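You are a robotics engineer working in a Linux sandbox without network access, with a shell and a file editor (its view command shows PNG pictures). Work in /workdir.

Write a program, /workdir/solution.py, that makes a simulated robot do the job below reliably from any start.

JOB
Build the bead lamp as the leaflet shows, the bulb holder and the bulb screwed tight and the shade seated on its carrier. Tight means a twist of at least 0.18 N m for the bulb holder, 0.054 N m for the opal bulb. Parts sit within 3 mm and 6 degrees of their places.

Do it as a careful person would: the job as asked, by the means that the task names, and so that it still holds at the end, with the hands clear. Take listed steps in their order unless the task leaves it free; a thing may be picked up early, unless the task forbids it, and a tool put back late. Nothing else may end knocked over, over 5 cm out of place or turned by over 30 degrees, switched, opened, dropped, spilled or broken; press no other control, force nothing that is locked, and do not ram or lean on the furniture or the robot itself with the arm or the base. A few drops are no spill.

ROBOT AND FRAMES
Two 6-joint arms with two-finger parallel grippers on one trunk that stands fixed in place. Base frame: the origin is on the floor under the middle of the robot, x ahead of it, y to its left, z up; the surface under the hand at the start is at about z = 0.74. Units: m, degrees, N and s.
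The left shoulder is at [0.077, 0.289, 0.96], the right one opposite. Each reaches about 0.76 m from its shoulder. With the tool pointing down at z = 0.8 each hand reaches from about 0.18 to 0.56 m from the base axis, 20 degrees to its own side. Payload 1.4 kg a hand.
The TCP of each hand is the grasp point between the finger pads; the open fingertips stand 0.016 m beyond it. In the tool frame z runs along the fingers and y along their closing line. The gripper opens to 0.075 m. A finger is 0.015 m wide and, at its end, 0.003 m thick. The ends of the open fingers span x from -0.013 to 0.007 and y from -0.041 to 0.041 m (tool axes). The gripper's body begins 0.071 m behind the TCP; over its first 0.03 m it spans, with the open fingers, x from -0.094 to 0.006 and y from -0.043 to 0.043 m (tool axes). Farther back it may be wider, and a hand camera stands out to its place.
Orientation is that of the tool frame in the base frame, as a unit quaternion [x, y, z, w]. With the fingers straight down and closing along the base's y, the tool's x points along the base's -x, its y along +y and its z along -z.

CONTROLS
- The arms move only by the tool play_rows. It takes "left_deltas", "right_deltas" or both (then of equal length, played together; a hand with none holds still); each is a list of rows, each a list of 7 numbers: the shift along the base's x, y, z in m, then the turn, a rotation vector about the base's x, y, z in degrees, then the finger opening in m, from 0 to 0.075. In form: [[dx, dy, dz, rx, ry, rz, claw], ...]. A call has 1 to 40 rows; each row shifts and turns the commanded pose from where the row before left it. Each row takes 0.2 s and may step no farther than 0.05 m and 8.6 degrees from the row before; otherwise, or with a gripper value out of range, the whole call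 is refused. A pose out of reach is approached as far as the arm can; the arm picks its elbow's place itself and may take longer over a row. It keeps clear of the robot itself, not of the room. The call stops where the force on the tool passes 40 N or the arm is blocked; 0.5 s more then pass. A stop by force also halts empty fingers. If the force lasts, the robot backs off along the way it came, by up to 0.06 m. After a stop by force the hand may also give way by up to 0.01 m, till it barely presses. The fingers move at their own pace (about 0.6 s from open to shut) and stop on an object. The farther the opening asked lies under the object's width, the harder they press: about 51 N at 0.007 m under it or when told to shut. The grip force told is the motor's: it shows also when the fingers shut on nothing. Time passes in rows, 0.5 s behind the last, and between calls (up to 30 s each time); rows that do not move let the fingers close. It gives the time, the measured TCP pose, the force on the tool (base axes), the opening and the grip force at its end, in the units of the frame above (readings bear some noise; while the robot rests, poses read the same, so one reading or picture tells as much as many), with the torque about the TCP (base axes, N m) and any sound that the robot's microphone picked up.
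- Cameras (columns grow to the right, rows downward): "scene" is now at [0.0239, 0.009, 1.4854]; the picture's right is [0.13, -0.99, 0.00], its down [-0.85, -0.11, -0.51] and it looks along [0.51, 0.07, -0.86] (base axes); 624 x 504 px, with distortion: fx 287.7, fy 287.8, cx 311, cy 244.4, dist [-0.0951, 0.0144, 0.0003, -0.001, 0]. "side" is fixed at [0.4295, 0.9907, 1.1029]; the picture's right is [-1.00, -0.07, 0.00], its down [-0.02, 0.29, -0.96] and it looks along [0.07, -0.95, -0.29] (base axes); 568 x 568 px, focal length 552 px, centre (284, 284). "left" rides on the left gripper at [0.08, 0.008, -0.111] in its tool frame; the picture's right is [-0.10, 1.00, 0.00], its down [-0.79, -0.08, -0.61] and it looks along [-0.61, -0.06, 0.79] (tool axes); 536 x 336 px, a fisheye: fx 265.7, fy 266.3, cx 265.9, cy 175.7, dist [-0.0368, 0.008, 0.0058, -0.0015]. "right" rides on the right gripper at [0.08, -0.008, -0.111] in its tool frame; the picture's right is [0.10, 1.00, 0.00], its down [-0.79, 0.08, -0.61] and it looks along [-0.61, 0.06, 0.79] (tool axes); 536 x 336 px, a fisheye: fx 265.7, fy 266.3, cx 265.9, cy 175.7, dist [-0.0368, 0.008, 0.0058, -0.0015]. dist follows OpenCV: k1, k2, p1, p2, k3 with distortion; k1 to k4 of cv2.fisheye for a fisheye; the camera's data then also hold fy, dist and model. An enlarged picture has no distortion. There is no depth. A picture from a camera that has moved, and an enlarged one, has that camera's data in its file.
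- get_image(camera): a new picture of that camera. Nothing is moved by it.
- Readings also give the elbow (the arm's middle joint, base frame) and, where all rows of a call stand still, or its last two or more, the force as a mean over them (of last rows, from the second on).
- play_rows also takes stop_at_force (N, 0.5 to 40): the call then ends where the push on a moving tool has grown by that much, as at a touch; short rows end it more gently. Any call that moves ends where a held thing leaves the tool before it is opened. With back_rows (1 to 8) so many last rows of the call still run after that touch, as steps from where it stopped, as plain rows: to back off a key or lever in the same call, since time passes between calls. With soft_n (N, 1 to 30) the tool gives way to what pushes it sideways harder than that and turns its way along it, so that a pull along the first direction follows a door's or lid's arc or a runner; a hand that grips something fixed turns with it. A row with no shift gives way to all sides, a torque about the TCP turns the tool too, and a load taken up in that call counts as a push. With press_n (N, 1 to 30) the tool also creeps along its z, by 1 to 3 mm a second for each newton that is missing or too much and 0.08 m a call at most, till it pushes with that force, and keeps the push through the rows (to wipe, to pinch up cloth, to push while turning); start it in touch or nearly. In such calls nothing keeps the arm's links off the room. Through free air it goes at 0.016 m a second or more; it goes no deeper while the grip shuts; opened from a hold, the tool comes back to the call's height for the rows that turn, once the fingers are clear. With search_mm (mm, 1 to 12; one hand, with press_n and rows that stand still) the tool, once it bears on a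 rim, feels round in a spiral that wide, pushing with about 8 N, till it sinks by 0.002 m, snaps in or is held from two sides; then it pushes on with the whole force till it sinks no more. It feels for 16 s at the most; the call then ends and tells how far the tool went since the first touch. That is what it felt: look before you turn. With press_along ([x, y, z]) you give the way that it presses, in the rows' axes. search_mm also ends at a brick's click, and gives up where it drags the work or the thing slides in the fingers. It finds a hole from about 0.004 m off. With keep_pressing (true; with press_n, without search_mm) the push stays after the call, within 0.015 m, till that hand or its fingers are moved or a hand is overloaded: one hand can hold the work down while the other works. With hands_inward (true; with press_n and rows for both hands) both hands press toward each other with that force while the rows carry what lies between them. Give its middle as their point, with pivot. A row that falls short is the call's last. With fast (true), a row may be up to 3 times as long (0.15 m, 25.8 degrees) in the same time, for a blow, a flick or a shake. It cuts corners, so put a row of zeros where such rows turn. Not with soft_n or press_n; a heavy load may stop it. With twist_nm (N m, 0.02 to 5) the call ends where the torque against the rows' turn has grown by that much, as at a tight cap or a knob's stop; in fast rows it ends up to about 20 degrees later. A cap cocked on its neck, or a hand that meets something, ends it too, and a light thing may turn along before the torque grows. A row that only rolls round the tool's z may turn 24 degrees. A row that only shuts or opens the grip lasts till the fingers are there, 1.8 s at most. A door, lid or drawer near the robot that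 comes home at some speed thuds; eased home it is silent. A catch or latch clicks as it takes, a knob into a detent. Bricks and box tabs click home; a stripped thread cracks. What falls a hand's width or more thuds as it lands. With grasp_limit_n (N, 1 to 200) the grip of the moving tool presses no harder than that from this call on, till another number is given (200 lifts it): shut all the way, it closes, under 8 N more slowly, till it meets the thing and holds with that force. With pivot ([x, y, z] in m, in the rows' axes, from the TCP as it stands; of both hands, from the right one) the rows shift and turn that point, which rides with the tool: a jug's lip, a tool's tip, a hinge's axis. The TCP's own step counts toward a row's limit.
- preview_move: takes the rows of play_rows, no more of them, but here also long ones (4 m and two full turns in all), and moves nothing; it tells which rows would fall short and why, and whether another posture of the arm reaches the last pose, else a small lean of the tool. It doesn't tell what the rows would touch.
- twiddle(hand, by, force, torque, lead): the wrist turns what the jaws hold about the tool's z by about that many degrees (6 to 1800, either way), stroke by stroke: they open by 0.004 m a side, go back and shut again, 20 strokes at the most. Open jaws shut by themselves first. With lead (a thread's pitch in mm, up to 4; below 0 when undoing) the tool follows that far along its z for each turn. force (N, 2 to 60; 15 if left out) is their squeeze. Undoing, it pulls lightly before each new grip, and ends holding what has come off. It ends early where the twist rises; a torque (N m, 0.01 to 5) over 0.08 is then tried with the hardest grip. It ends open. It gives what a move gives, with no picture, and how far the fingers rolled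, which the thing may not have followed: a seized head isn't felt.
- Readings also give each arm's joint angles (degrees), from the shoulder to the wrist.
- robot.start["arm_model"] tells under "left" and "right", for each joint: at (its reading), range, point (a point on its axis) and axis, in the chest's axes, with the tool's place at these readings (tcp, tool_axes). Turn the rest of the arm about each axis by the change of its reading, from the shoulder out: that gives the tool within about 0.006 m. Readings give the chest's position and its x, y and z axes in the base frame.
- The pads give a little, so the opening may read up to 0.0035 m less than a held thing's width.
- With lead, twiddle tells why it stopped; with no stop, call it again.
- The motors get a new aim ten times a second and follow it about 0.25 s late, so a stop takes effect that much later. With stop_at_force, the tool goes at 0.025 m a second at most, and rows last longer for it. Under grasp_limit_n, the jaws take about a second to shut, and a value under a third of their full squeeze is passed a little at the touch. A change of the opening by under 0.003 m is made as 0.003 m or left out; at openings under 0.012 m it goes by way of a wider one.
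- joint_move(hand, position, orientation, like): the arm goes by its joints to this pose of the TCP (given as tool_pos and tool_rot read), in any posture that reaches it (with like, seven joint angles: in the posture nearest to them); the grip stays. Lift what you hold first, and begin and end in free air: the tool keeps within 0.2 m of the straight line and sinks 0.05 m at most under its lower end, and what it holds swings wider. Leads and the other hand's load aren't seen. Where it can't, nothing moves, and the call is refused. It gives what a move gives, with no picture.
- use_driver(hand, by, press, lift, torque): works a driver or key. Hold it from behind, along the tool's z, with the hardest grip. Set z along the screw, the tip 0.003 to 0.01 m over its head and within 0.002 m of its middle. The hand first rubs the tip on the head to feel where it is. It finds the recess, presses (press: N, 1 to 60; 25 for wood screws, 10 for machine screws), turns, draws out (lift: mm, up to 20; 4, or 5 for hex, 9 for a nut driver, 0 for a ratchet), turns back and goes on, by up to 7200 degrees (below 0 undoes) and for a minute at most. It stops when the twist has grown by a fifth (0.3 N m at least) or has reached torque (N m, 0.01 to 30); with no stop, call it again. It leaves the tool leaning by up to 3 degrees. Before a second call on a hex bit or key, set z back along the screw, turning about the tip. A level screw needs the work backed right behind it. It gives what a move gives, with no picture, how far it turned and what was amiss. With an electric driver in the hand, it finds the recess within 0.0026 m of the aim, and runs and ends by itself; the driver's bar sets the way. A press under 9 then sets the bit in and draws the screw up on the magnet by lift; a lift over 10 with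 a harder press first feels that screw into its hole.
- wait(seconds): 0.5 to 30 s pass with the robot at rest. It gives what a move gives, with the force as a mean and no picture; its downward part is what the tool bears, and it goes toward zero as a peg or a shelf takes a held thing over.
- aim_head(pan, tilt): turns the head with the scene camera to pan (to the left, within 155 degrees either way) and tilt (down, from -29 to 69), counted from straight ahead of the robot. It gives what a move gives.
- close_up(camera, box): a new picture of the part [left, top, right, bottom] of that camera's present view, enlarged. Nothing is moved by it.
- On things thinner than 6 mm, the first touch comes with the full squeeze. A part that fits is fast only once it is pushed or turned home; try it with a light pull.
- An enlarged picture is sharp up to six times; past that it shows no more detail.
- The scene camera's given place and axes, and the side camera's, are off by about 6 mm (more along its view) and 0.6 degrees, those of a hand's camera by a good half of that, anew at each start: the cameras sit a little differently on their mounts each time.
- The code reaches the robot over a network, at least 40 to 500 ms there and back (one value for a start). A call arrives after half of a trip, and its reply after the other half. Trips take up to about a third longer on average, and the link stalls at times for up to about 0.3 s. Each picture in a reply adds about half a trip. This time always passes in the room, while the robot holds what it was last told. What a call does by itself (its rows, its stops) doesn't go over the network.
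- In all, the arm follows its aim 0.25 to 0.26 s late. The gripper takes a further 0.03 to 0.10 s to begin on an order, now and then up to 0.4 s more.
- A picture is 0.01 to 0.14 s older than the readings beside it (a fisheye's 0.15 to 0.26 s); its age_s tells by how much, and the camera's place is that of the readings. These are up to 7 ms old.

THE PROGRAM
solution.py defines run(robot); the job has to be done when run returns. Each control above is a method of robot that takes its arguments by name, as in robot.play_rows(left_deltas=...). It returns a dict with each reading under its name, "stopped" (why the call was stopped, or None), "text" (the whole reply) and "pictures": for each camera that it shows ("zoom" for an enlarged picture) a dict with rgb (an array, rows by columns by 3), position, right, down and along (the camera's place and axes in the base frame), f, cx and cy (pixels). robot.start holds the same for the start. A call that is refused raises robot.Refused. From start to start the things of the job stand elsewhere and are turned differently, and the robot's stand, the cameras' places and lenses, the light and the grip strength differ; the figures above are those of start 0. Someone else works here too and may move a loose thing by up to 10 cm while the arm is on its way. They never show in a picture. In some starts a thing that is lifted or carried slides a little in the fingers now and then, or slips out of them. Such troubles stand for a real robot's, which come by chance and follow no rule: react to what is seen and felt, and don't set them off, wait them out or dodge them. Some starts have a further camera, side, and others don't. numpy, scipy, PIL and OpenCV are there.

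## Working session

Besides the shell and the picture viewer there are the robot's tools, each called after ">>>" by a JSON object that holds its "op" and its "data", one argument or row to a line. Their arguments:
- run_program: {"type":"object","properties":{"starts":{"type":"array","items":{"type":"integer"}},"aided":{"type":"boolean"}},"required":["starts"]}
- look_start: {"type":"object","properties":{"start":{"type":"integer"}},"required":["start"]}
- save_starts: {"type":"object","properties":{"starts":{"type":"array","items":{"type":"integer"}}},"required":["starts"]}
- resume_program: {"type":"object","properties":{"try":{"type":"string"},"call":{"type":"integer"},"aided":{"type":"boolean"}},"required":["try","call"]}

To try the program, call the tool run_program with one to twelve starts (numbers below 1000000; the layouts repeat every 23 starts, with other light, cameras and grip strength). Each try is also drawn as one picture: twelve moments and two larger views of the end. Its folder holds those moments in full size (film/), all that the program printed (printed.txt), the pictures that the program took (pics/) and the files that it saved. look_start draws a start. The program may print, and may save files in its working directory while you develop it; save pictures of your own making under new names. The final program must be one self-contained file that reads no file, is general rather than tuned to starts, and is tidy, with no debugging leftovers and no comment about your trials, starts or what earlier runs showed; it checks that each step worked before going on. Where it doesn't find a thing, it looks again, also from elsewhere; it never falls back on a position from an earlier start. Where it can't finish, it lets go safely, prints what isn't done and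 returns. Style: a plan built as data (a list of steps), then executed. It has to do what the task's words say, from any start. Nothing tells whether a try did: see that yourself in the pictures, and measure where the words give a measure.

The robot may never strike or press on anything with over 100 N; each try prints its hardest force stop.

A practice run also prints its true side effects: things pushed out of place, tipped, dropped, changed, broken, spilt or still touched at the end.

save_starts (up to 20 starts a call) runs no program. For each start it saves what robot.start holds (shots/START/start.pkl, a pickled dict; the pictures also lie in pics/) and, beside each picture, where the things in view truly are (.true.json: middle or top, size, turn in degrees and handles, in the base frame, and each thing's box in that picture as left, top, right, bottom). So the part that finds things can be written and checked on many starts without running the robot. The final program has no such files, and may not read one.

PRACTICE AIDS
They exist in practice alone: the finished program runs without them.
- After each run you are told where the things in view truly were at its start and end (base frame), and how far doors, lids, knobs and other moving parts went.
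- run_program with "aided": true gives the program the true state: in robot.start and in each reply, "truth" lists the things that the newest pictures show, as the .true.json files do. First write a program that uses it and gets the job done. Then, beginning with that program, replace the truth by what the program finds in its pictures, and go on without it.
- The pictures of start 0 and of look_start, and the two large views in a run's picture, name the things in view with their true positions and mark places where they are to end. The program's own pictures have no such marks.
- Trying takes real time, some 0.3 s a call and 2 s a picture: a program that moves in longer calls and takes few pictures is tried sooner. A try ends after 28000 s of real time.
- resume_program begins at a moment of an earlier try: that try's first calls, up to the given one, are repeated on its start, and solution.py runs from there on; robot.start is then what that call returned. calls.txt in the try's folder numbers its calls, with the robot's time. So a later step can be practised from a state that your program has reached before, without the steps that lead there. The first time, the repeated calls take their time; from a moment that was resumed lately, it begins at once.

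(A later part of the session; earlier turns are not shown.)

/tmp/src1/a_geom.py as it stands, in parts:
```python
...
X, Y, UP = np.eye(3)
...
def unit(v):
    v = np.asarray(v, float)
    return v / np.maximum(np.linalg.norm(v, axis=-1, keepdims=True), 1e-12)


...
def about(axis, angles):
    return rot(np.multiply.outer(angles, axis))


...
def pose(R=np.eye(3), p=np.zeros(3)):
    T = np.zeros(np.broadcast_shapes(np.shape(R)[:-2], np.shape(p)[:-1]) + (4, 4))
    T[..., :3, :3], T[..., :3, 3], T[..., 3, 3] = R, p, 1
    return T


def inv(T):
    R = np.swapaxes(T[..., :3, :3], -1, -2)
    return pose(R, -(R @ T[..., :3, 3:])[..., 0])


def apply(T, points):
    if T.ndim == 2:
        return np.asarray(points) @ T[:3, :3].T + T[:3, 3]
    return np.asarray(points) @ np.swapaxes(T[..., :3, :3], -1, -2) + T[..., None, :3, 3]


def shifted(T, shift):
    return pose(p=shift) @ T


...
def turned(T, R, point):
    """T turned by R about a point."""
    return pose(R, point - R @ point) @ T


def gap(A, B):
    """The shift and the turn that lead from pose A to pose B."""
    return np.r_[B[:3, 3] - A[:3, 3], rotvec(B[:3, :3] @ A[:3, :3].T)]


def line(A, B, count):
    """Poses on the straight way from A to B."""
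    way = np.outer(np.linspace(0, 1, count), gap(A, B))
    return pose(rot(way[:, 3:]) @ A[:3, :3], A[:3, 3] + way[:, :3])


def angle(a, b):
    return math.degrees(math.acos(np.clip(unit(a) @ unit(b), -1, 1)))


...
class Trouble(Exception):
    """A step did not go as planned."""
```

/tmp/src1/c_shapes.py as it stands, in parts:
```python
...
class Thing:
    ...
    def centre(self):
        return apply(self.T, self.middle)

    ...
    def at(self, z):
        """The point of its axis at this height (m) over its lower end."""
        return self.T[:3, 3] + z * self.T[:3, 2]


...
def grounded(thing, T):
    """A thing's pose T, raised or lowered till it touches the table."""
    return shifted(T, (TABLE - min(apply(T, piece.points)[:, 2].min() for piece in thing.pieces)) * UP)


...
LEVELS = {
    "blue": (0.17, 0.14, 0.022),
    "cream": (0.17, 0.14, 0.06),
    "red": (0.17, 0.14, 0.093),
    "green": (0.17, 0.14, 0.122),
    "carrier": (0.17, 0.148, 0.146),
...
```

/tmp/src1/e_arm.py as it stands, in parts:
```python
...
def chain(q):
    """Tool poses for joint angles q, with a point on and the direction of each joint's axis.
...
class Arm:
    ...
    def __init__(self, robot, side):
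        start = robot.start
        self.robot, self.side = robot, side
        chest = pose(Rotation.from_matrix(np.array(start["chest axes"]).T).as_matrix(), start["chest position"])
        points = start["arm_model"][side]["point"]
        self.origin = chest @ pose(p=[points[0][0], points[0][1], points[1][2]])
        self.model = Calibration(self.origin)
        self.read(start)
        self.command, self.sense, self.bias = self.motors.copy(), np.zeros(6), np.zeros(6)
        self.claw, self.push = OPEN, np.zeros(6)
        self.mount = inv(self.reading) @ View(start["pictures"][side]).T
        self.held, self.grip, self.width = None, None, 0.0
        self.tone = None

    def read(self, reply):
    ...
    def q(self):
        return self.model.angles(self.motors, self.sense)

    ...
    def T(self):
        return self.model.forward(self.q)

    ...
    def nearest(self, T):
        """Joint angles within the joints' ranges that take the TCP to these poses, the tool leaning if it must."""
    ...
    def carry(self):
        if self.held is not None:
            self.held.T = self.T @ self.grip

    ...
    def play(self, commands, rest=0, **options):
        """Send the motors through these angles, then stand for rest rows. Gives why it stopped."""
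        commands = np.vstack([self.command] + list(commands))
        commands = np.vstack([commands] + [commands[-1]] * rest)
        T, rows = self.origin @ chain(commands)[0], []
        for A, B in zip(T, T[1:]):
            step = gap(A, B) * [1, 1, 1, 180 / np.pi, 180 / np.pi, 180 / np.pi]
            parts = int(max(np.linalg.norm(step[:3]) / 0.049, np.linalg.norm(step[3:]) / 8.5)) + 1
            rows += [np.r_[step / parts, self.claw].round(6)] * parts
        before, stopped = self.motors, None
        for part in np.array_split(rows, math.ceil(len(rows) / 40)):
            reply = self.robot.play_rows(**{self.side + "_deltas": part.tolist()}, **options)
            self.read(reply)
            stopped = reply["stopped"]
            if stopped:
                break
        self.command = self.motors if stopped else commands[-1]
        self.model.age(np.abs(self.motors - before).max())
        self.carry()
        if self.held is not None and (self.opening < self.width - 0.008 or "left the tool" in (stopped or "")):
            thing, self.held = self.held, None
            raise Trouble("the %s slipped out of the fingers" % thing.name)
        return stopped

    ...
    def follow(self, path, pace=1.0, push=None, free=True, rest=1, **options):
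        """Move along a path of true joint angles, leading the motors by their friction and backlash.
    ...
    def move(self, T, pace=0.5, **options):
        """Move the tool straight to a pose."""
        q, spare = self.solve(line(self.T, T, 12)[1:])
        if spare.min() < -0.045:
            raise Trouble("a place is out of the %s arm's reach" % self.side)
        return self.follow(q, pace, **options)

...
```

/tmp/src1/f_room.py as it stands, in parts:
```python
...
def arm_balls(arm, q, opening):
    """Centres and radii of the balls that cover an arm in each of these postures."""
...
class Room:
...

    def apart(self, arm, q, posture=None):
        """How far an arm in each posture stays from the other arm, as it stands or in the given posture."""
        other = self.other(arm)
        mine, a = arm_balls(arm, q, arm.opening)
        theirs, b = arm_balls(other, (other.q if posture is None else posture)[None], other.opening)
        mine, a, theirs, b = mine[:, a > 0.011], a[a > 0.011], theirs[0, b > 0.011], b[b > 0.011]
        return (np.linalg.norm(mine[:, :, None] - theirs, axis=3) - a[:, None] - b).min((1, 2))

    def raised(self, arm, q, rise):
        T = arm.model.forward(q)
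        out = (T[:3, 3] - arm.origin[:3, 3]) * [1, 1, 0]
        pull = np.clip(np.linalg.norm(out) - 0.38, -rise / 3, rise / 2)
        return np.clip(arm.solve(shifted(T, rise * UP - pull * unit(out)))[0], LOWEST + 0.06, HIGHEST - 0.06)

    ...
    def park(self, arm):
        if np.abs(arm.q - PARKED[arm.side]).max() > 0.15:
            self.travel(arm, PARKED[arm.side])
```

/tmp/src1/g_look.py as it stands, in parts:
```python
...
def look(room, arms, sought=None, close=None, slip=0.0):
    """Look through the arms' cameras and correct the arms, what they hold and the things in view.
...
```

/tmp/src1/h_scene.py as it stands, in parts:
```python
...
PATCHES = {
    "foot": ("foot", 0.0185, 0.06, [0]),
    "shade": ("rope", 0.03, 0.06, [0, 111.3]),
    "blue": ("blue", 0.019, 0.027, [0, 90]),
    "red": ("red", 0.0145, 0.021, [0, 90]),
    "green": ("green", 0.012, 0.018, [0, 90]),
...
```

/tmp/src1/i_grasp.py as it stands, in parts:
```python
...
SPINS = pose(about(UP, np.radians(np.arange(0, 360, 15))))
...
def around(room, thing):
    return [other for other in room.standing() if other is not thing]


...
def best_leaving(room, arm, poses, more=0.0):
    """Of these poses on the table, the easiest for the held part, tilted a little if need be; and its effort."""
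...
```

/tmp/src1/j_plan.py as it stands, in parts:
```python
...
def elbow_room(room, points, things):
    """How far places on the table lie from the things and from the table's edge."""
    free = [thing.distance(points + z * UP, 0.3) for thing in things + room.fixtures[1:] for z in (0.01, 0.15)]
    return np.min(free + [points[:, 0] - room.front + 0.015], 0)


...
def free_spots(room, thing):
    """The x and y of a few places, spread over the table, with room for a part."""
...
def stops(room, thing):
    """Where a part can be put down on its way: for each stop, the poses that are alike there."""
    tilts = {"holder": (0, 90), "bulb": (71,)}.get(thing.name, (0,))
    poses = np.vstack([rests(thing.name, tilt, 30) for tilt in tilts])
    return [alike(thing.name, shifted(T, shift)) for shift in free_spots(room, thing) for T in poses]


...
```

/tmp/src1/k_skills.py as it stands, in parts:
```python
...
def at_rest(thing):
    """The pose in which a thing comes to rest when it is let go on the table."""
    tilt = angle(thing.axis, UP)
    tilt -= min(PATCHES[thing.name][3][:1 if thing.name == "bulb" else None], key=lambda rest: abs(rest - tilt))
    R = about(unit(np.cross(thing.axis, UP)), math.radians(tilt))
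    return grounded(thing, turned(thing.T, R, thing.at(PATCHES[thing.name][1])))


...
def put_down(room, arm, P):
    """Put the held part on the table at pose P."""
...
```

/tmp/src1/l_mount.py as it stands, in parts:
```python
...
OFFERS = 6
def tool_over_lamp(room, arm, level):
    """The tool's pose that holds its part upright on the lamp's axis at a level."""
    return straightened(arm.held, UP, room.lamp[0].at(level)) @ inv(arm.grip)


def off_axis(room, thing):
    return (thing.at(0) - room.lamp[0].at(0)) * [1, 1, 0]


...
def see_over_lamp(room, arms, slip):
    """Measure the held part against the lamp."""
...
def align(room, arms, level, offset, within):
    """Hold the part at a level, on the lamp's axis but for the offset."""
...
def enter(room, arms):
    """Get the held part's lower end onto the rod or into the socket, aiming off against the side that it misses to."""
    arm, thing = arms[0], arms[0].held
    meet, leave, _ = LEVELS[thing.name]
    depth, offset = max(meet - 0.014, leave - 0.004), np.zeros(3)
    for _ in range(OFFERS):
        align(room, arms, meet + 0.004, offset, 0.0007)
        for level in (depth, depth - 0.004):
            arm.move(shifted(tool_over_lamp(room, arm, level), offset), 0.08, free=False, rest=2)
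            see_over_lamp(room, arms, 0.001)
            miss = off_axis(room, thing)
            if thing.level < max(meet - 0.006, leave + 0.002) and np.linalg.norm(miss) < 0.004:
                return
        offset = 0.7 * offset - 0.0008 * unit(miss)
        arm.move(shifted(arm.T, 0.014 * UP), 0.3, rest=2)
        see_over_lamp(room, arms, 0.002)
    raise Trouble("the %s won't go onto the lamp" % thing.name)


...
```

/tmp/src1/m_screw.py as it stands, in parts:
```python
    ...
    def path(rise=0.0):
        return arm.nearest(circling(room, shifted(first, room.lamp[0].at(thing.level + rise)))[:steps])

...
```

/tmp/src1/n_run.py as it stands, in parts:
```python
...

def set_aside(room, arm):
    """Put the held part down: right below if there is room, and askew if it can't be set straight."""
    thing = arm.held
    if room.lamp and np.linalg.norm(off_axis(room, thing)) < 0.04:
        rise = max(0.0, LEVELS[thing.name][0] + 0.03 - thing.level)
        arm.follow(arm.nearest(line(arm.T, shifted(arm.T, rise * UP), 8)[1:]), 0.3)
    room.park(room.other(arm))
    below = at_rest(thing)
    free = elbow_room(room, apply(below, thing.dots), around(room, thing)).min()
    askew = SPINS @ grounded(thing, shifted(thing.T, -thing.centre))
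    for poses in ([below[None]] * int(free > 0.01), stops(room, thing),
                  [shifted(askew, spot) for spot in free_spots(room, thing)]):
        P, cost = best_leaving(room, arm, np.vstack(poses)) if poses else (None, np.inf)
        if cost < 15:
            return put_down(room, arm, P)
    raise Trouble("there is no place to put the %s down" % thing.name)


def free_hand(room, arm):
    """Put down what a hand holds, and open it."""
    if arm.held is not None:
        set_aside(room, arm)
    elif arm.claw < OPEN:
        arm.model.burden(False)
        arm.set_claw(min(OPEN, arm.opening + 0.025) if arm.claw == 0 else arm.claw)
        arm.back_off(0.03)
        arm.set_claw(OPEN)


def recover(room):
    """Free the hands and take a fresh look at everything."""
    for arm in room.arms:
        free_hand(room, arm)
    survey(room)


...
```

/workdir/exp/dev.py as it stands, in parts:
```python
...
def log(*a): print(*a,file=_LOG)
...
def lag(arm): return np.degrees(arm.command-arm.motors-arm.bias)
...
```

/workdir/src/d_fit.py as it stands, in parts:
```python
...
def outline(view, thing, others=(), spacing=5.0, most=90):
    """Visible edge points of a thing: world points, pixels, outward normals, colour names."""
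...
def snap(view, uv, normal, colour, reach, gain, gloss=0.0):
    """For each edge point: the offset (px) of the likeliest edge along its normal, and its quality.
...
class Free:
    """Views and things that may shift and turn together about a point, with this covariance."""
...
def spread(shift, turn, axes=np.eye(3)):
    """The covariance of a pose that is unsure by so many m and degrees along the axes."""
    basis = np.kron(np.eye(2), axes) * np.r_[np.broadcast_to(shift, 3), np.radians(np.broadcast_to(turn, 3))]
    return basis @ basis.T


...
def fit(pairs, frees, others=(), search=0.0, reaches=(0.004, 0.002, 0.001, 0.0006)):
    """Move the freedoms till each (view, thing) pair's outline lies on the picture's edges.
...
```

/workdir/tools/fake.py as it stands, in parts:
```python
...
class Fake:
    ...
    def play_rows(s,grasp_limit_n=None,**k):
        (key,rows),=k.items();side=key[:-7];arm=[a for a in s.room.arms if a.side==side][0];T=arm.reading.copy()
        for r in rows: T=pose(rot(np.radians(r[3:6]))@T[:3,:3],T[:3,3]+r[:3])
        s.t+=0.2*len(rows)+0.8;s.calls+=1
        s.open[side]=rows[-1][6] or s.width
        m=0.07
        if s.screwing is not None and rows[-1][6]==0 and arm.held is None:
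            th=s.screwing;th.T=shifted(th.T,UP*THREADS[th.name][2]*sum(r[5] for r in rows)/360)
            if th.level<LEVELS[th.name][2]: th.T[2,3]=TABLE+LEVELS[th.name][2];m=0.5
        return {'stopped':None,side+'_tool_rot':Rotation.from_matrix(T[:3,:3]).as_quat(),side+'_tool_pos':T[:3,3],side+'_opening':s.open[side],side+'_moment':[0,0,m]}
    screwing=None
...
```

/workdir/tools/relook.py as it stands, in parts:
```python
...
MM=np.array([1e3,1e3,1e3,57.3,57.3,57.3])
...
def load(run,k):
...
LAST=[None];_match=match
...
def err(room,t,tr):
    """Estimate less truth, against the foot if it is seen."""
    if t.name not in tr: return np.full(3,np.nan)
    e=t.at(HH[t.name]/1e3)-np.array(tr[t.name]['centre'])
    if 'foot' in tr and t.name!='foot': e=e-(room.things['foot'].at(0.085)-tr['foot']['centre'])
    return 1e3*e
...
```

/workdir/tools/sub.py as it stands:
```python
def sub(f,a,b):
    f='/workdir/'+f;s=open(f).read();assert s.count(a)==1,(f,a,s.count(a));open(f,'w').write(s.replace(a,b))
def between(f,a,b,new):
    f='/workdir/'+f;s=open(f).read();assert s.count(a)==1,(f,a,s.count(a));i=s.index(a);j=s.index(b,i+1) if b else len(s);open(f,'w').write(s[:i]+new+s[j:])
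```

```bash
cd /workdir; cat > /tmp/t8.py <<'E'
import sys;sys.path.insert(0,'/workdir/tools')
from relook import *
def pts(T,q,origin):
    P=apply(origin,chain(q)[1])
    d={'tcp':T[:3,3]}
    for z in(-166,-130,-100,-70,-40): d['r%d'%z]=apply(T,np.array([-44,0,z])/1e3)
    for z in(-100,-50): d['t%d'%z]=apply(T,np.array([0,0,z])/1e3)
    d['cam']=apply(T,np.array([80,0,-111])/1e3);d['cuff']=P[3];d['fore']=(P[2]+P[3])/2
    return d
rows=[]
for d in sorted(glob.glob('/workdir/runs/02[67]_*')):
    run=os.path.basename(d);org=None
    for f in sorted(glob.glob(d+'/look*.pkl')):
        s=pickle.load(open(f,'rb'))
        if len(s['sides'])==2:
            A,B=[pts(a['reading'],a['motors'],a['origin']) for a in s['arms']]
            rows.append((run,int(f[-7:-4]),{(a,b):min(np.linalg.norm(A[a]-B[b]),np.linalg.norm(A[b]-B[a])) for a in A for b in B if a<=b}))
bad=[r for r in rows if r[0]=='027_start36' and r[1] in(100,)][0]
ok=[r for r in rows if not(r[0]=='027_start36' and 98<=r[1]<=105)]
res=sorted((bad[2][k]-min(r[2][k] for r in ok),k,bad[2][k]) for k in bad[2])
for r in res[:14]: print('%.3f'%r[0],r[1],'%.3f'%r[2])
E
timeout 500 python3 /tmp/t8.py; sed -n '/#911/,/#919/p' runs/024_start9/log.txt | cut -c1-200 | head; ls runs/024_start9 | head -20
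```

```text
-0.011 ('cuff', 'cuff') 0.227
0.030 ('fore', 'r-166') 0.239
0.031 ('cuff', 't-100') 0.255
0.032 ('r-166', 't-100') 0.217
0.033 ('cuff', 'r-100') 0.215
0.034 ('fore', 'fore') 0.344
0.034 ('r-130', 'r-130') 0.195
0.034 ('cuff', 'r-70') 0.212
0.035 ('r-100', 'r-130') 0.176
0.035 ('r-130', 'r-70') 0.159
0.035 ('cuff', 'r-130') 0.222
0.036 ('r-130', 't-50') 0.185
0.037 ('cuff', 'r-166') 0.236
0.037 ('r-166', 'r-70') 0.173
  #911 t=1366.0 play l4  [0.3592, 0.1589, 0.9712] F [2.5, -2.2, -0.5] M [0.08, 0.01, -0.05] 0.0257 26.3  left hand out of reach, approached as far as the arm can: row 1 (row 1: the arm would meet the 
     miss [-1.6, -1.1, 11.6, -2.7, 0.1, -0.1] dq [-0.1, -0.3, 0.3, -0.2, -0.1, 0.1] lag [-0.93, 4.34, 0.07, -0.27, 2.38, -1.3] lev [28.0, 23.0, -1.0]
look153 l [0.1, 0.2, -0.1, 0.1, -0.1, 0.1] r [-0.1, 0.2, 0.2, -0.0, -0.1, 0.0] gre72 sha98 cre76 red84 foo81 hol66 blo100 blu21 bul64 car5 grip [-0.0, -0.1, 0.1, 0.2, 0.1, 0.2]  1.0s | hol off [-2.5, 
>> enter  
>> align     
  #916 t=1371.9 play l7  [0.3575, 0.1584, 0.9673] F [1.0, 0.6, 1.5] M [0.0, 0.09, -0.01] 0.0257 26.4  stops so far: 7, the hardest at 42 N
     miss [-3.1, -1.0, 14.4, -3.8, -0.8, 0.1] dq [-0.3, -0.8, 1.8, -2.3, -0.2, -0.6] lag [-0.86, 5.45, 0.14, -0.7, 3.37, -1.13] lev [28.0, 23.0, -1.0]
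  #917 t=1373.5 play l3  [0.357, 0.1576, 0.967] F [0.4, -0.7, 1.1] M [0.03, 0.07, -0.02] 0.0257 26.5  stops so far: 7, the hardest at 42 N
     miss [-3.6, -1.8, 14.1, -3.9, -1.2, 0.1] dq [-0.3, -0.0, 0.2, -0.3, 0.3, -0.4] lag [-0.64, 5.48, 0.01, -0.8, 3.13, -0.75] lev [28.0, 23.0, -1.0]
  #918 t=1374.8 play l3  [0.3579, 0.1587, 0.9675] F [-1.0, -0.4, -1.1] M [0.01, 0.04, 0.05] 0.0257 26.2  left hand out of reach, approached as far as the arm can: row 2 (row 2: the arm would meet the 
blue.pkl
calls.txt
carrier.pkl
cream.pkl
film
film.png
foot.pkl
green.pkl
holder.pkl
lag.txt
log.txt
look001.jpg
look002.jpg
look003.jpg
look004.jpg
look005.jpg
look006.jpg
look007.jpg
look008.jpg
look009.jpg
```

```bash
cd /workdir; cat > /tmp/t9.py <<'E'
import sys;sys.path.insert(0,'/workdir/tools')
from relook import *
s=pickle.load(open('/workdir/runs/027_start36/look100.pkl','rb'));org={int(a['side']=='left'):a['origin'] for a in s['arms']}
np.set_printoptions(precision=3)
out=[]
for d in sorted(glob.glob('/workdir/runs/02[4-7]_*')):
    if not os.path.exists(d+'/lag.txt'): continue
    L=[l.split() for l in open(d+'/lag.txt')];q={};i=0;prev=[];
    for l in open(d+'/log.txt'):
        if l.startswith('  #'): prev.append(l)
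        if l.startswith('     miss'):
            r=L[i];i+=1;side=int(r[0]);Q=np.radians(np.array(r[-6:],float))
            m=re.search(r'\[(.*?)\]',prev[-1]);tcp=np.array(m[1].split(','),float)
            T,P,_=chain(Q);P=apply(org[side],P);T=org[side]@T
            q[side]=P+(tcp-T[:3,3])*0.8
            if len(q)==2:
                bad=any('other arm' in p for p in prev)
                out.append((np.linalg.norm(q[0][3]-q[1][3]),np.linalg.norm(q[0][4]-q[1][4]),np.linalg.norm(q[0][2]-q[1][2]),bad,d[14:],prev[-1][:8]))
            prev=[]
out.sort();seen=set()
for o in out:
    if (o[4],o[3]) not in seen and (len(seen)<12) or o[3]: seen.add((o[4],o[3]));print('cuff %.3f wrist %.3f elbow %.3f'%o[:3],*o[3:])
E
timeout 500 python3 /tmp/t9.py
```

```text
cuff 0.216 wrist 0.226 elbow 0.476 False 024_start9   #906 t
cuff 0.218 wrist 0.228 elbow 0.477 True 024_start9   #911 t
cuff 0.226 wrist 0.233 elbow 0.482 True 024_start9   #918 t
cuff 0.231 wrist 0.204 elbow 0.486 False 027_start15   #254 t
cuff 0.232 wrist 0.201 elbow 0.483 False 027_start11   #105 t
cuff 0.236 wrist 0.230 elbow 0.479 False 027_start36   #592 t
cuff 0.237 wrist 0.230 elbow 0.480 True 027_start36   #587 t
cuff 0.237 wrist 0.230 elbow 0.480 True 027_start36   #588 t
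cuff 0.237 wrist 0.230 elbow 0.480 True 027_start36   #589 t
cuff 0.237 wrist 0.230 elbow 0.480 True 027_start36   #598 t
cuff 0.237 wrist 0.206 elbow 0.549 False 025_start5   #192 t
cuff 0.239 wrist 0.186 elbow 0.568 False 026_start1   #157 t
cuff 0.243 wrist 0.205 elbow 0.554 False 026_start36   #116 t
cuff 0.245 wrist 0.203 elbow 0.533 False 024_start5   #184 t
cuff 0.247 wrist 0.234 elbow 0.421 False 026_start4   #383 t
cuff 0.248 wrist 0.213 elbow 0.581 False 025_start9   #234 t
cuff 0.253 wrist 0.234 elbow 0.533 True 027_start36   #545 t
```

```bash
cd /workdir; rm -rf /tmp/src2; cp -r src /tmp/src2; cat > /tmp/p1.py <<'E'
import sys;sys.path.insert(0,'/workdir/tools')
from sub import *
between('src/f_room.py','    def apart(self','    def raised','''    def apart(self, arm, q, posture=None):
        """How far an arm in each posture stays from the other arm, as it stands or in the given posture.

        The robot itself keeps its cuffs well apart; once it has balked, it is left more room."""
        other = self.other(arm)
        mine, a = arm_balls(arm, q, arm.opening)
        theirs, b = arm_balls(other, (other.q if posture is None else posture)[None], other.opening)
        cuffs = np.linalg.norm(mine[:, -2] - theirs[0, -2], axis=1) - 0.225
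        mine, a, theirs, b = mine[:, a > 0.011], a[a > 0.011], theirs[0, b > 0.011], b[b > 0.011]
        free = (np.linalg.norm(mine[:, :, None] - theirs, axis=3) - a[:, None] - b).min((1, 2))
        return np.minimum(free, cuffs) - 0.025 * (arm.balked or other.balked)

''')
sub('src/e_arm.py','        self.tone = None\n','        self.tone, self.balked = None, False\n')
sub('src/e_arm.py','''            stopped = reply["stopped"]
''','''            stopped = reply["stopped"]
            self.balked |= "the other arm" in reply["text"]
''')
sub('tools/fake.py',"return {'stopped':None,","return {'stopped':None,'text':'',")
for n in ('0.0576','0.0516','0.0456','0.0396'): sub('src/i_grasp.py',n+', 25)',n+', 40)')
between('src/l_mount.py','    depth, offset = max(meet - 0.014','        offset = 0.7 * offset - 0.0008 * unit(miss)\n        arm.move(shifted(arm.T','''    depth, offset = max(meet - 0.011, leave - 0.004), np.zeros(3)
    for _ in range(OFFERS):
        align(room, arms, meet + 0.004, offset, 0.0007)
        for level in (depth, depth - 0.004):
            arm.move(shifted(tool_over_lamp(room, arm, level), offset), 0.08, free=False, rest=2)
            see_over_lamp(room, arms, 0.001)
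            miss = off_axis(room, thing)
            if thing.level < max(meet - 0.006, leave + 0.002) and np.linalg.norm(miss) < 0.004:
                return
            if angle(thing.axis, UP) > 5:
                break
''')
between('src/n_run.py','def set_aside','def free_hand','''def askew(room, arm):
    """Poses of the held part on the table at whatever tilt leaves the hand upright or leaning a little."""
    tools = SPINS[::2, None] @ pose(about(Y, np.radians(np.arange(-45, 46, 15))) @ np.diag([-1.0, 1, -1]))
    thing = arm.held
    poses = [grounded(thing, shifted(T, -apply(T, thing.middle))) for T in tools.reshape(-1, 4, 4) @ arm.grip]
    return [shifted(np.array(poses), spot) for spot in free_spots(room, thing)]


def set_aside(room, arm):
    """Put the held part down: right below if there is room, and askew if it can't be set straight."""
    thing = arm.held
    if room.lamp and np.linalg.norm(off_axis(room, thing)) < 0.04:
        rise = max(0.0, LEVELS[thing.name][0] + 0.03 - thing.level)
        arm.follow(arm.nearest(line(arm.T, shifted(arm.T, rise * UP), 8)[1:]), 0.3)
    room.park(room.other(arm))
    below = at_rest(thing)
    free = elbow_room(room, apply(below, thing.dots), around(room, thing)).min()
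    for poses, most in (([below[None]] * int(free > 0.01), 15), (stops(room, thing), 15), (askew(room, arm), np.inf)):
        if poses:
            poses = np.vstack(poses)
            tilts = np.degrees(np.arccos(poses[:, 2, 2:3].clip(-1, 1))) - PATCHES[thing.name][3]
            P, cost = best_leaving(room, arm, poses, 0.2 * np.abs(tilts).min(1))
            if cost < most:
                return put_down(room, arm, P)
    raise Trouble("there is no place to put the %s down" % thing.name)


''')
E
python3 /tmp/p1.py; cat > /tmp/t6.py <<'E'
import sys;sys.path.insert(0,'/workdir/tools')
import fake as F, numpy as np, time
pd=F.put_down
def put(room,arm,P): print('   put tilt',round(F.angle(P[:3,2],F.UP)),'lean',round(F.angle((P@F.inv(arm.grip))[:3,2],-F.UP)),end=' ');pd(room,arm,P)
F.put_down=put
for run,k,turn in (('027_start18','look034',0),('026_start36','look072',0),('026_start10','look087',45),('026_start10','look087',-45),('026_start36','look072',35),('026_start4','look115',25),('026_start4','look062',-30),('026_start4','look062',70)):
    room=F.load(run,k);arm=[a for a in room.arms if a.held][0];t=arm.held;room.robot.width=arm.width
    for a in room.arms: room.robot.open[a.side]=a.opening
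    arm.grip=F.turned(arm.grip,F.about(F.Y,np.radians(turn)),np.zeros(3));arm.carry();t0=time.time()
    try:
        F.recover(room);print(run,k,t.name,'ok',t.centre.round(3),round(F.angle(t.axis,F.UP)),'%.1fs'%(time.time()-t0))
    except F.Trouble as e: print(run,k,t.name,e)
E
timeout 300 python3 /tmp/t6.py; (timeout 500 python3 tools/fake.py 0 1 2 3 4 5 6 7 8 9 10 11 > /tmp/f1.txt & timeout 500 python3 tools/fake.py 12 13 14 15 16 17 18 19 20 21 22 > /tmp/f2.txt; wait; cat /tmp/f1.txt /tmp/f2.txt | cut -c1-260)
```

```text
   put tilt 96 lean 30 027_start18 look034 cream ok [0.376 0.32  0.766] 90 0.5s
   put tilt 0 lean 31 026_start36 look072 green ok [0.482 0.061 0.752] 0 0.5s
   put tilt 68 lean 60 026_start10 look087 bulb ok [ 0.406 -0.374  0.758] 71 0.5s
   put tilt 71 lean 28 026_start10 look087 bulb ok [ 0.336 -0.352  0.758] 71 0.2s
   put tilt 96 lean 30 026_start36 look072 green ok [0.362 0.38  0.76 ] 90 0.6s
   put tilt 0 lean 67 026_start4 look115 shade ok [0.452 0.22  0.806] 0 0.3s
   put tilt 0 lean 0 026_start4 look062 carrier ok [0.432 0.261 0.748] 0 0.1s
   put tilt 55 lean 45 026_start4 look062 carrier ok [0.552 0.08  0.748] 0 0.4s
0 shaR20 fooL39 [ 0.32 -0.1 ] bluR27>27_54 creR24>24_20 redL38>38_1 greL24>23_0 carL20>20_1 holL15>74 [R240/2] bulR33 bulL22>47 [R234/0] shaR41>41 | 871s 269c 139p cpu15
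1 fooR21 [ 0.29 -0.1 ] bluL21>20_60 creL29>29_18 redR20>21_1 greR15>15_0 carL20>20_0 holL27>62 [R240/2] bulL53>49 [R234/0] shaR45>44 | 810s 250c 129p cpu9
2 holR9 fooL41 [ 0.38 -0.11] bluR30>30_54 creL30>30_18 redL36>36_1 greR24>24_0 carL29>29_0 holR14>74 [R234/0] RAKE shaR62 [ 0.7  -0.28] bulR49 bulR4>66 [R234/2] shaR50>50 | 902s 285c 145p cpu15
3 fooL24 [ 0.28 -0.01] bluL15>15_62 creL18>18_24 redR27>26_1 greL23>24_0 carL20>20_0 holL38>50 [R234/0] bulR13 bulR28>41 [R234/2] shaR44>44 | 838s 258c 134p cpu12
4 shaR23 fooL47 [ 0.39 -0.13] bluR24>24_58 creL35>36_12 redL36>36_1 greR33>33_0 carL33>32_0 holL42>47 [R240/2] bulR40 bulL14>56 [R228/2] shaR41>41 | 865s 273c 139p cpu12
5 fooL24 [0.34 0.13] bluL24>24_58 creL12>11_24 redL18>18_1 greL33>33_0 carL23>24_0 holR2>87 [L240/2] bulR19>51 [L234/0] shaR56>57 | 798s 247c 129p cpu7
6 fooL30 [ 0.3  -0.11] bluR42>41_42 creL24>23_20 redL29>30_1 greR21>21_0 carL23>23_0 holL35 holL5>84 [R240/0] bulR28>43 [R240/0] shaR45>45 | 846s 259c 134p cpu12
7 fooL42 [0.39 0.05] bluL20>21_60 creL26>27_18 redL27>27_1 greL17>18_0 carL26>26_0 holR20>69 [L234/2] RAKE shaR68 [ 0.71 -0.25] RAKE shaR53 [ 0.57 -0.33] bulR25>44 [L150/17] shaL44>45 | 879s 278c 144p cpu10
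8 fooL33 [0.38 0.03] bluL23>23_58 creL27>27_18 redL18>18_1 greR21>20_0 carL24>24_1 RAKE shaR45 shaL41 [ 0.56 -0.31] holR47>41 [L228/2] bulR52>23 [L150/17] shaL45>45 | 897s 278c 143p cpu10
9 fooL27 [0.34 0.07] bluL15>15_62 creL29>30_18 redR29>30_1 greL18>18_1 carL23>24_0 holR29 holR21>69 [L240/0] bulL51 bulL17>53 [L228/2] shaL50>50 | 861s 271c 139p cpu16
10 fooL24 [ 0.28 -0.03] bluL12>11_62 creL29>30_18 redR24>24_1 greL30>30_0 carL15>15_0 holL17 holL29>59 [R240/0] bulR16>54 [R228/2] shaR42>42 | 830s 259c 134p cpu13
11 fooL30 [ 0.29 -0.13] bluR14>15_62 creL23>23_20 redL21>20_0 greL21>20_1 carL24>24_0 holR30>60 [R246/2] bulR40 bulL25>46 [R246/2] shaR41>41 | 846s 257c 134p cpu11
12 fooL30 [ 0.33 -0.05] bluL21>21_61 creL21>21_22 redL36>35_1 greR27>27_0 carL33>32_0 holL48>42 [R234/0] bulL51 bulL1>68 [R234/2] shaR45>44 | 814s 258c 134p cpu11
13 bulR11 fooL33 [ 0.38 -0.11] bluL45>44_38 creR33>33_14 redL30>30_1 RAKE shaR65 [0.54 0.05] greL36>36_1 carL29>30_0 holL5>84 [R234/0] bulR22>49 [R186/5] shaR56>57 | 879s 273c 141p cpu10
14 fooL24 [0.34 0.1 ] bluL12>11_62 creL23>23_20 redL15>15_1 greL42>41_0 carL20>21_0 holR48>42 [L246/5] bulL46>28 [L234/2] shaL50>50 | 799s 248c 129p cpu7
15 [ 0.3  -0.12] bluL24>23_57 creL24>23_20 redL33>32_1 greR30>29_0 carL20>21_1 holL38 holL8>80 [R246/2] bulR35>38 [R234/0] shaR44>45 | 793s 246c 129p cpu10
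16 holR14 fooL33 [ 0.34 -0.09] bluR27>27_54 creR14>15_24 redL24>24_1 greR20>21_0 carL26>26_0 holR24 holL36>53 [R240/2] bulL53>49 [R234/2] shaR41>41 | 887s 274c 139p cpu16
17 [ 0.29 -0.12] bluR18>18_62 creR21>21_22 redR29>30_1 greR20>20_0 carL24>23_0 holL0>89 [R240/0] bulR46>28 [R240/0] shaR41>42 | 766s 234c 124p cpu9
18 bluL6 fooL24 [0.33 0.09] bluL11>11_62 creL26>27_18 redL12>11_1 greR23>24_0 carL17>17_0 holR38>50 [L240/0] bulL52 bulR25>44 [L234/2] shaR50>51 | 870s 272c 139p cpu15
19 holR3 fooL27 [0.3  0.02] bluR23>24_58 creL8>9_24 redL14>15_1 greL23>24_0 carL14>15_0 holR30>60 [R234/0] bulR15>84 [L234/2] shaL45>45 | 831s 259c 134p cpu11
20 bulR16 fooL27 [ 0.29 -0.12] bluR17>17_63 creL32>32_14 redL33>33_1 greL33>33_0 carL29>29_0 holR24>66 [R240/0] bulR35>38 [R240/0] shaR41>42 | 831s 257c 134p cpu11
21 fooL18 [0.28 0.15] bluL15>15_62 creL2>3_28 redL21>20_1 greL18>18_0 carL14>15_0 RAKE shaR45 [ 0.59 -0.11] holR27 holR36>53 [L240/0] bulR16>53 [L240/0] shaR53>54 | 871s 271c 140p cpu12
22 redL9 fooL27 [0.33 0.06] bluL15>15_62 creL38>38_8 redL15>15_1 greL20>21_0 carL14>14_0 holR14>74 [L234/0] bulL46>28 [L234/2] shaR50>51 | 816s 256c 134p cpu10
```

```bash
cd /workdir; ONLY='shade' timeout 550 python3 tools/regress.py s0 026 027; for r in 027_start6 027_start14; do grep -E "^look|^>>|TROUB" runs/$r/log.txt | sed -n '/sha off/,$p' | grep -E "sha off|TROUB|>> (align|seen)" | sed -E 's/^(look[0-9]+) .*(sha[0-9]+).*grip (\[[^]]*\]).*\| sha (.*) yaw.*/\1 \2 \3 \4/' | cut -c1-170 | head -24; done
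```

```text
table shade n 65 share -100/82/89 xy 4.6/8.3/119.6 z +0.0 0.0/0.0/149.0 tilt 0.0/0.0/0.0 grip 0.0/0.0/0.0 cpu 0.2
held  shade n 44 share 57/64/76 xy 5.4/9.0/15.7 z +0.3 0.8/2.2/3.6 tilt 0.6/1.7/7.8 grip 1.8/6.1/18.2 cpu 0.2
over  shade n170 share 60/73/81 xy 1.0/3.0/7.5 z +0.3 0.5/1.4/3.4 tilt 0.3/0.7/2.9 grip 0.5/2.8/18.5 cpu 0.3
on    shade n 24 share 80/81/86 xy 1.0/2.5/4.0 z +0.3 0.5/1.3/2.6 tilt 0.2/0.6/1.4 grip 0.0/0.0/0.0 cpu 0.3
look100 sha76 [-14.4, 0.5, 11.7, -0.0, -7.3, 0.0] off [13.7, 5.3] lev 290.4 tilt 7.4 ERR [0.4, 0.1, 0.8] tilt 7
look101 sha79 [-0.3, 0.1, 0.6, -0.1, -0.2, 0.1] off [1.3, 1.5] lev 266.3 tilt 0.1 ERR [-0.6, 0.5, 1.1] tilt 0
look102 sha82 [0.0, 0.0, -0.3, -0.0, 0.0, 0.1] off [-2.2, 0.5] lev 231.4 tilt 0.8 ERR [-0.4, 0.6, 1.3] tilt 1
look103 sha79 [0.1, -0.0, -0.1, 0.0, 0.2, -0.0] off [-0.2, 0.3] lev 185.5 tilt 0.1 ERR [-1.2, 1.2, 0.4] tilt 0
>> align     
look104 sha76 [0.2, -0.0, -0.3, -0.0, 0.2, -0.0] off [-0.8, -0.7] lev 168.0 tilt 0.3 ERR [-0.8, 1.6, 0.8] tilt 0
>> align     
look105 sha80 [0.0, 0.0, -0.2, -0.0, 0.1, 0.0] off [-0.1, 0.0] lev 156.7 tilt 0.3 ERR [-1.4, 1.8, 1.6] tilt 0
look106 sha83 [4.1, -0.4, -4.5, 0.1, 2.9, -0.2] off [0.3, 2.0] lev 151.7 tilt 1.3 ERR [-1.2, 2.5, 1.6] tilt 1
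look107 sha89 [4.5, 0.0, -5.8, -0.0, 3.3, -0.0] off [0.1, 1.7] lev 151.8 tilt 1.1 ERR [-1.7, 3.3, 1.7] tilt 1
>> align     
look108 sha86 [0.0, 0.2, -0.0, -0.1, 0.1, 0.1] off [-0.8, -0.1] lev 154.6 tilt 0.2 ERR [-1.6, 2.8, 2.5] tilt 0
look109 sha87 [1.6, -0.3, -2.3, 0.0, 1.3, -0.1] off [-0.9, -0.1] lev 151.5 tilt 0.5 ERR [-2.3, 2.9, 2.4] tilt 0
look110 sha86 [4.1, -0.7, -6.3, 0.2, 3.6, -0.2] off [-0.5, 0.6] lev 152.5 tilt 1.4 ERR [-1.9, 3.2, 2.4] tilt 1
>> seen_on_lamp   shade
look111 r [0.3, 0.0, 0.9, 0.1, -0.1, -0.0] l [0.0, -0.0, -0.0, 0.0, 0.0, -0.0] cre76 red100 foo94 sha91 blo100 car44 blu94   0.4s | sha off [-0.9, 1.3] lev 151.7 tilt 0.2
TROUBLE t=1148 the shade sits askew @ cover
look112 l [-0.0, -0.0, 0.1, -0.0, -0.0, -0.0] sha94   0.1s | sha off [0.3, -0.0] lev 149.7 tilt 0.2 ERR [-0.6, 1.8, 0.7] tilt 0 yaw 162.0/-142.0 ft 0
look113 l [0.0, 0.0, 0.1, -0.0, -0.0, 0.0] sha90   0.1s | sha off [0.2, -0.2] lev 149.6 tilt 0.6 ERR [-1.1, 2.4, 0.6] tilt 0 yaw 162.0/-142.0 ft 0
look114 sha92 [0.2, 0.5, -0.3, -0.1, 1.3, 0.1] off [-2.2, 2.0] lev 185.9 tilt 1.4 ERR [-0.4, 1.6, 0.9] tilt 1
look115 sha92 [-1.1, -0.1, 1.0, -0.0, -1.2, 0.0] off [0.1, -4.0] lev 279.9 tilt 0.6 ERR [0.4, -0.9, -0.1] tilt 0
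look116 sha88 [0.0, -0.5, 0.4, 0.1, -0.4, -0.2] off [0.1, 1.6] lev 266.9 tilt 0.4 ERR [-0.0, -0.9, -0.0] tilt 0
look117 sha90 [1.3, 0.2, -1.5, 0.0, 0.6, 0.0] off [0.0, 1.4] lev 227.9 tilt 0.6 ERR [0.0, 0.7, -0.0] tilt 0
look118 sha91 [-0.4, -0.0, 0.3, -0.0, -0.3, 0.0] off [-1.2, -1.6] lev 183.6 tilt 0.4 ERR [-0.2, -0.1, -0.4] tilt 0
look86 sha89 [-4.8, -0.5, 3.8, 0.1, -2.3, -0.1] off [2.8, -1.3] lev 286.0 tilt 2.5 ERR [2.5, -0.4, -0.1] tilt 2
look87 sha90 [-0.0, 0.0, 0.0, -0.0, 0.0, 0.0] off [1.3, 0.1] lev 268.1 tilt 0.1 ERR [1.4, 0.0, -0.0] tilt 0
look88 sha80 [0.6, 0.1, -1.2, -0.1, 0.7, 0.1] off [-1.4, 0.9] lev 228.7 tilt 0.6 ERR [1.1, -0.6, 0.6] tilt 0
look89 sha90 [0.4, -0.1, -0.5, 0.0, -0.3, -0.2] off [-2.3, 0.4] lev 184.4 tilt 0.1 ERR [-0.3, 0.4, 1.4] tilt 0
>> align     
look90 sha76 [-0.3, -0.0, 0.6, -0.0, -0.2, 0.0] off [0.2, 0.5] lev 167.8 tilt 0.7 ERR [-0.6, 0.4, 0.7] tilt 0
>> align     
look91 sha90 [0.1, -0.1, -0.3, 0.0, 0.2, -0.1] off [0.2, 0.2] lev 155.1 tilt 0.3 ERR [-1.1, -1.0, 0.9] tilt 0
look92 sha92 [1.1, 0.0, -1.7, -0.0, 1.2, -0.0] off [2.2, -2.2] lev 150.9 tilt 0.3 ERR [-0.5, -0.5, 1.8] tilt 1
look93 sha91 [2.2, 0.4, -2.8, -0.1, 1.7, 0.1] off [2.0, -2.3] lev 150.6 tilt 0.1 ERR [-1.0, -1.1, 1.5] tilt 0
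>> align     
look94 sha91 [0.1, 0.1, 0.1, -0.1, 0.1, 0.1] off [-0.4, 1.0] lev 152.8 tilt 0.2 ERR [-0.4, -1.1, 1.7] tilt 0
look95 sha91 [0.9, 0.1, -1.3, -0.0, 0.7, -0.0] off [-0.1, 0.4] lev 150.8 tilt 0.2 ERR [-1.2, -1.6, 1.7] tilt 0
look96 sha90 [2.6, 0.4, -3.8, -0.0, 2.3, 0.1] off [1.8, -1.7] lev 151.6 tilt 0.8 ERR [-1.4, -1.0, 1.5] tilt 1
>> align     
look97 sha89 [0.1, -0.1, -0.1, -0.0, 0.1, 0.0] off [-1.8, 0.1] lev 153.5 tilt 0.3 ERR [-1.4, -1.0, 2.3] tilt 0
look98 sha90 [0.6, -0.0, -1.3, 0.0, 0.8, -0.0] off [0.2, -0.2] lev 151.0 tilt 0.2 ERR [-0.8, -2.0, 1.9] tilt 0
look99 sha88 [1.6, 0.2, -2.8, -0.1, 1.6, 0.1] off [1.0, -0.4] lev 151.2 tilt 0.1 ERR [-0.9, -2.4, 2.0] tilt 0
>> seen_on_lamp   shade
look100 l [0.3, 0.2, 0.5, -0.0, -0.1, 0.1] r [0.0, 0.0, -0.0, -0.0, 0.0, 0.0] car50 blu44 red100 cre94 foo95 sha90 blo100   0.4s | sha off [0.7, -1.0] lev 151.3 tilt 0.2 
TROUBLE t=1109 the shade sits askew @ cover
look101 r [-0.0, -0.0, 0.2, 0.0, -0.0, -0.0] sha85   0.1s | sha off [2.1, 1.3] lev 148.0 tilt 1.0 ERR [0.8, 0.2, -1.0] tilt 0 yaw -162.0/-110.0 ft 0
look102 r [0.2, -0.1, 0.6, 0.1, -0.1, -0.0] sha87   0.1s | sha off [2.0, 1.6] lev 147.6 tilt 1.4 ERR [-0.4, -1.9, -1.4] tilt 0 yaw -162.0/-110.0 ft 0
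look103 sha87 [0.5, -0.4, 0.2, -0.0, 1.1, -0.0] off [0.4, -2.0] lev 181.0 tilt 0.8 ERR [0.9, -0.2, 0.0] tilt 1
```

```bash
cd /workdir; cat > /tmp/t10.py <<'E'
import sys;sys.path.insert(0,'/workdir/tools')
from relook import *
import relook as RL
R=pickle.load(open('/tmp/reg_s0.pkl','rb'))
rows=[]
for r in R:
    if r['kind']!='on' or not np.isfinite(r['e']).all() or r['n']!=2: continue
    room,arms,args,tr=load(r['run'],r['k']);sh=args[0]
    RL.look(room,arms,*args);eyes,ev=LAST[0]
    foot=room.things['foot'];d=np.array(tr['shade']['centre'])-tr['foot']['centre']
    est=sh.T.copy();e=err(room,sh,tr)
    sh.T=pose(p=foot.at(0.085)+d-0.066*UP)
    # refit the watcher on everything but the shade
    v=eyes[1].views[0];T0=v.T.copy()
    pairs=[(v,t) for t in room.lamp[:-1] if len(outline(v,t,ev)[0])>=10]
    fit(pairs,[Free([v],v.T[:3,3],spread(0.003,0.6))],ev,reaches=(0.002,0.001,0.0006))
    P,uv,nr,col=outline(v,sh,ev);gain=v.f/np.linalg.norm(P-v.T[:3,3],axis=1);o,q=snap(v,uv,nr,col,4,np.median(gain))
    L=apply(inv(sh.T),P)*1e3;o=o/gain*1e3;ok=q>0.3
    ray=unit(v.T[:3,3]-sh.at(0));side=np.cross(UP,ray)
    s=(P-sh.at(0))@side
    f=lambda m:'%5.1f'%np.median(o[m&ok]) if (m&ok).sum()>2 else '    -'
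    print(r['run'][2:],'err along %.1f side %.1f z %.1f'%(e@unit(ray*[1,1,0]),e@unit(side),e[2]),'d %.2f el %.0f'%(np.linalg.norm(v.T[:3,3]-sh.at(0)),np.degrees(np.arcsin(ray[2]))),'cam',(gap(T0,v.T)*MM)[:3],'| rim',f(L[:,2]<1),'| L',*[f((s<0)&(L[:,2]>a)&(L[:,2]<b)) for a,b in((3,40),(40,80),(80,115))],'R',*[f((s>0)&(L[:,2]>a)&(L[:,2]<b)) for a,b in((3,40),(40,80),(80,115))],'true',(1e3*d-[0,0,129.6]))
E
timeout 500 python3 /tmp/t10.py
```

```text
6_start1 err along 0.8 side -0.4 z 0.4 d 0.31 el 21 cam [ 0.7 -1.6 -0. ] | rim   0.0 | L     -  -0.1   0.0 R  -0.5  -0.7  -0.7 true [1.  1.  0.4]
6_start10 err along -0.7 side 0.6 z -0.5 d 0.31 el 22 cam [ 0.5 -0.1  0. ] | rim   0.0 | L     -  -0.2  -0.1 R  -0.3  -0.5  -0.5 true [0.  1.  0.4]
6_start25 err along 1.1 side -0.3 z 0.2 d 0.32 el 12 cam [ 0.5 -1.2  0.3] | rim  -0.2 | L     -   0.1     - R  -1.3  -1.1     - true [-2.  -1.   0.4]
6_start3 err along -0.3 side 0.0 z 0.3 d 0.31 el 21 cam [ 1.  -0.8  0.3] | rim  -0.6 | L     -  -0.2  -0.2 R  -0.2  -0.6  -0.6 true [0.  2.  0.4]
6_start30 err along 0.8 side 0.5 z 0.8 d 0.31 el 22 cam [ 0.9  0.6 -0.5] | rim  -0.3 | L  -0.9  -0.8  -1.1 R     -     -   0.3 true [ 1.  -2.   0.4]
6_start4 err along 1.1 side 0.5 z 0.3 d 0.31 el 21 cam [-0.  -1.4 -0.3] | rim   0.4 | L  -0.5  -0.9  -0.8 R  -0.2  -0.2  -0.1 true [2.  1.  0.4]
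6_start44 err along 0.1 side 0.8 z 0.0 d 0.26 el 23 cam [ 1.  -0.1 -0.4] | rim   0.0 | L  -1.1  -1.2  -1.5 R   0.2  -0.1   0.2 true [0.  1.  0.4]
7_start11 err along 0.9 side -1.0 z 0.5 d 0.31 el 21 cam [ 0.5 -1.5  0.4] | rim  -0.4 | L     -   0.4   0.4 R  -0.9  -0.9  -0.8 true [-1.  -1.   0.4]
7_start12 err along -0.5 side 0.0 z 0.0 d 0.32 el 22 cam [ 0.3 -0.3 -0.1] | rim  -0.3 | L     -  -0.3  -0.1 R  -0.2  -0.4  -0.5 true [1.  1.  0.4]
7_start14 err along 3.0 side -0.4 z 2.1 d 0.31 el 12 cam [ 0.2  2.7 -0.7] | rim  -1.1 | L   0.2  -0.2     - R     -   0.0     - true [2.  2.  0.4]
7_start14 err along 1.1 side -0.1 z 0.3 d 0.31 el 21 cam [ 0.5 -0.9 -0. ] | rim  -0.1 | L     -   0.2  -0.1 R  -0.0  -0.1  -0.0 true [1.  1.  0.4]
7_start15 err along 0.3 side 0.2 z 0.5 d 0.31 el 22 cam [ 0.6 -2.1  0.3] | rim  -0.5 | L     -  -0.6  -0.5 R   0.2   0.1  -0.0 true [ 1.  -1.   0.4]
7_start16 err along 1.8 side 0.1 z 1.1 d 0.31 el 21 cam [-0.2 -2.3 -1. ] | rim   0.3 | L     -  -0.3  -0.3 R  -0.1  -0.1  -0.3 true [1.  0.  0.4]
7_start17 err along 0.6 side -0.3 z 0.5 d 0.31 el 22 cam [ 0.9 -2.3 -0.2] | rim  -0.3 | L     -  -0.5  -0.4 R  -1.0  -1.1  -0.8 true [0.  0.  0.4]
7_start19 err along -0.4 side -0.2 z -0.1 d 0.31 el 22 cam [ 0.6 -0.4  0.5] | rim  -0.8 | L     -   0.2   0.0 R  -0.4  -0.9  -0.5 true [0.  0.  0.4]
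7_start20 err along 1.7 side 0.7 z 0.8 d 0.31 el 22 cam [ 1.  -1.5 -0.3] | rim   0.2 | L  -0.7  -0.7  -0.8 R   0.3   0.1  -0.1 true [ 2.  -1.   0.4]
7_start22 err along 1.0 side -0.1 z 0.3 d 0.31 el 22 cam [ 0.7 -0.6 -0.1] | rim  -0.5 | L     -   0.5   0.5 R  -0.3  -0.3  -0.7 true [ 1.  -1.   0.4]
7_start36 err along 0.7 side 0.1 z 0.7 d 0.31 el 22 cam [ 1.  -2.   0.1] | rim  -0.4 | L     -  -0.3  -0.4 R   0.0  -0.1  -0.1 true [1.  0.  0.4]
7_start6 err along 4.0 side 0.0 z 2.6 d 0.31 el 22 cam [ 2.1 -3.4 -0.7] | rim  -0.0 | L   0.4   0.4   0.5 R   0.0  -0.4  -0.8 true [ 1.  -2.   0.4]
7_start6 err along -0.1 side -0.7 z -0.1 d 0.31 el 32 cam [0.8 1.6 1.4] | rim  -0.7 | L   0.1   0.1   0.2 R  -0.8  -0.8  -0.9 true [0.  0.  0.4]
```

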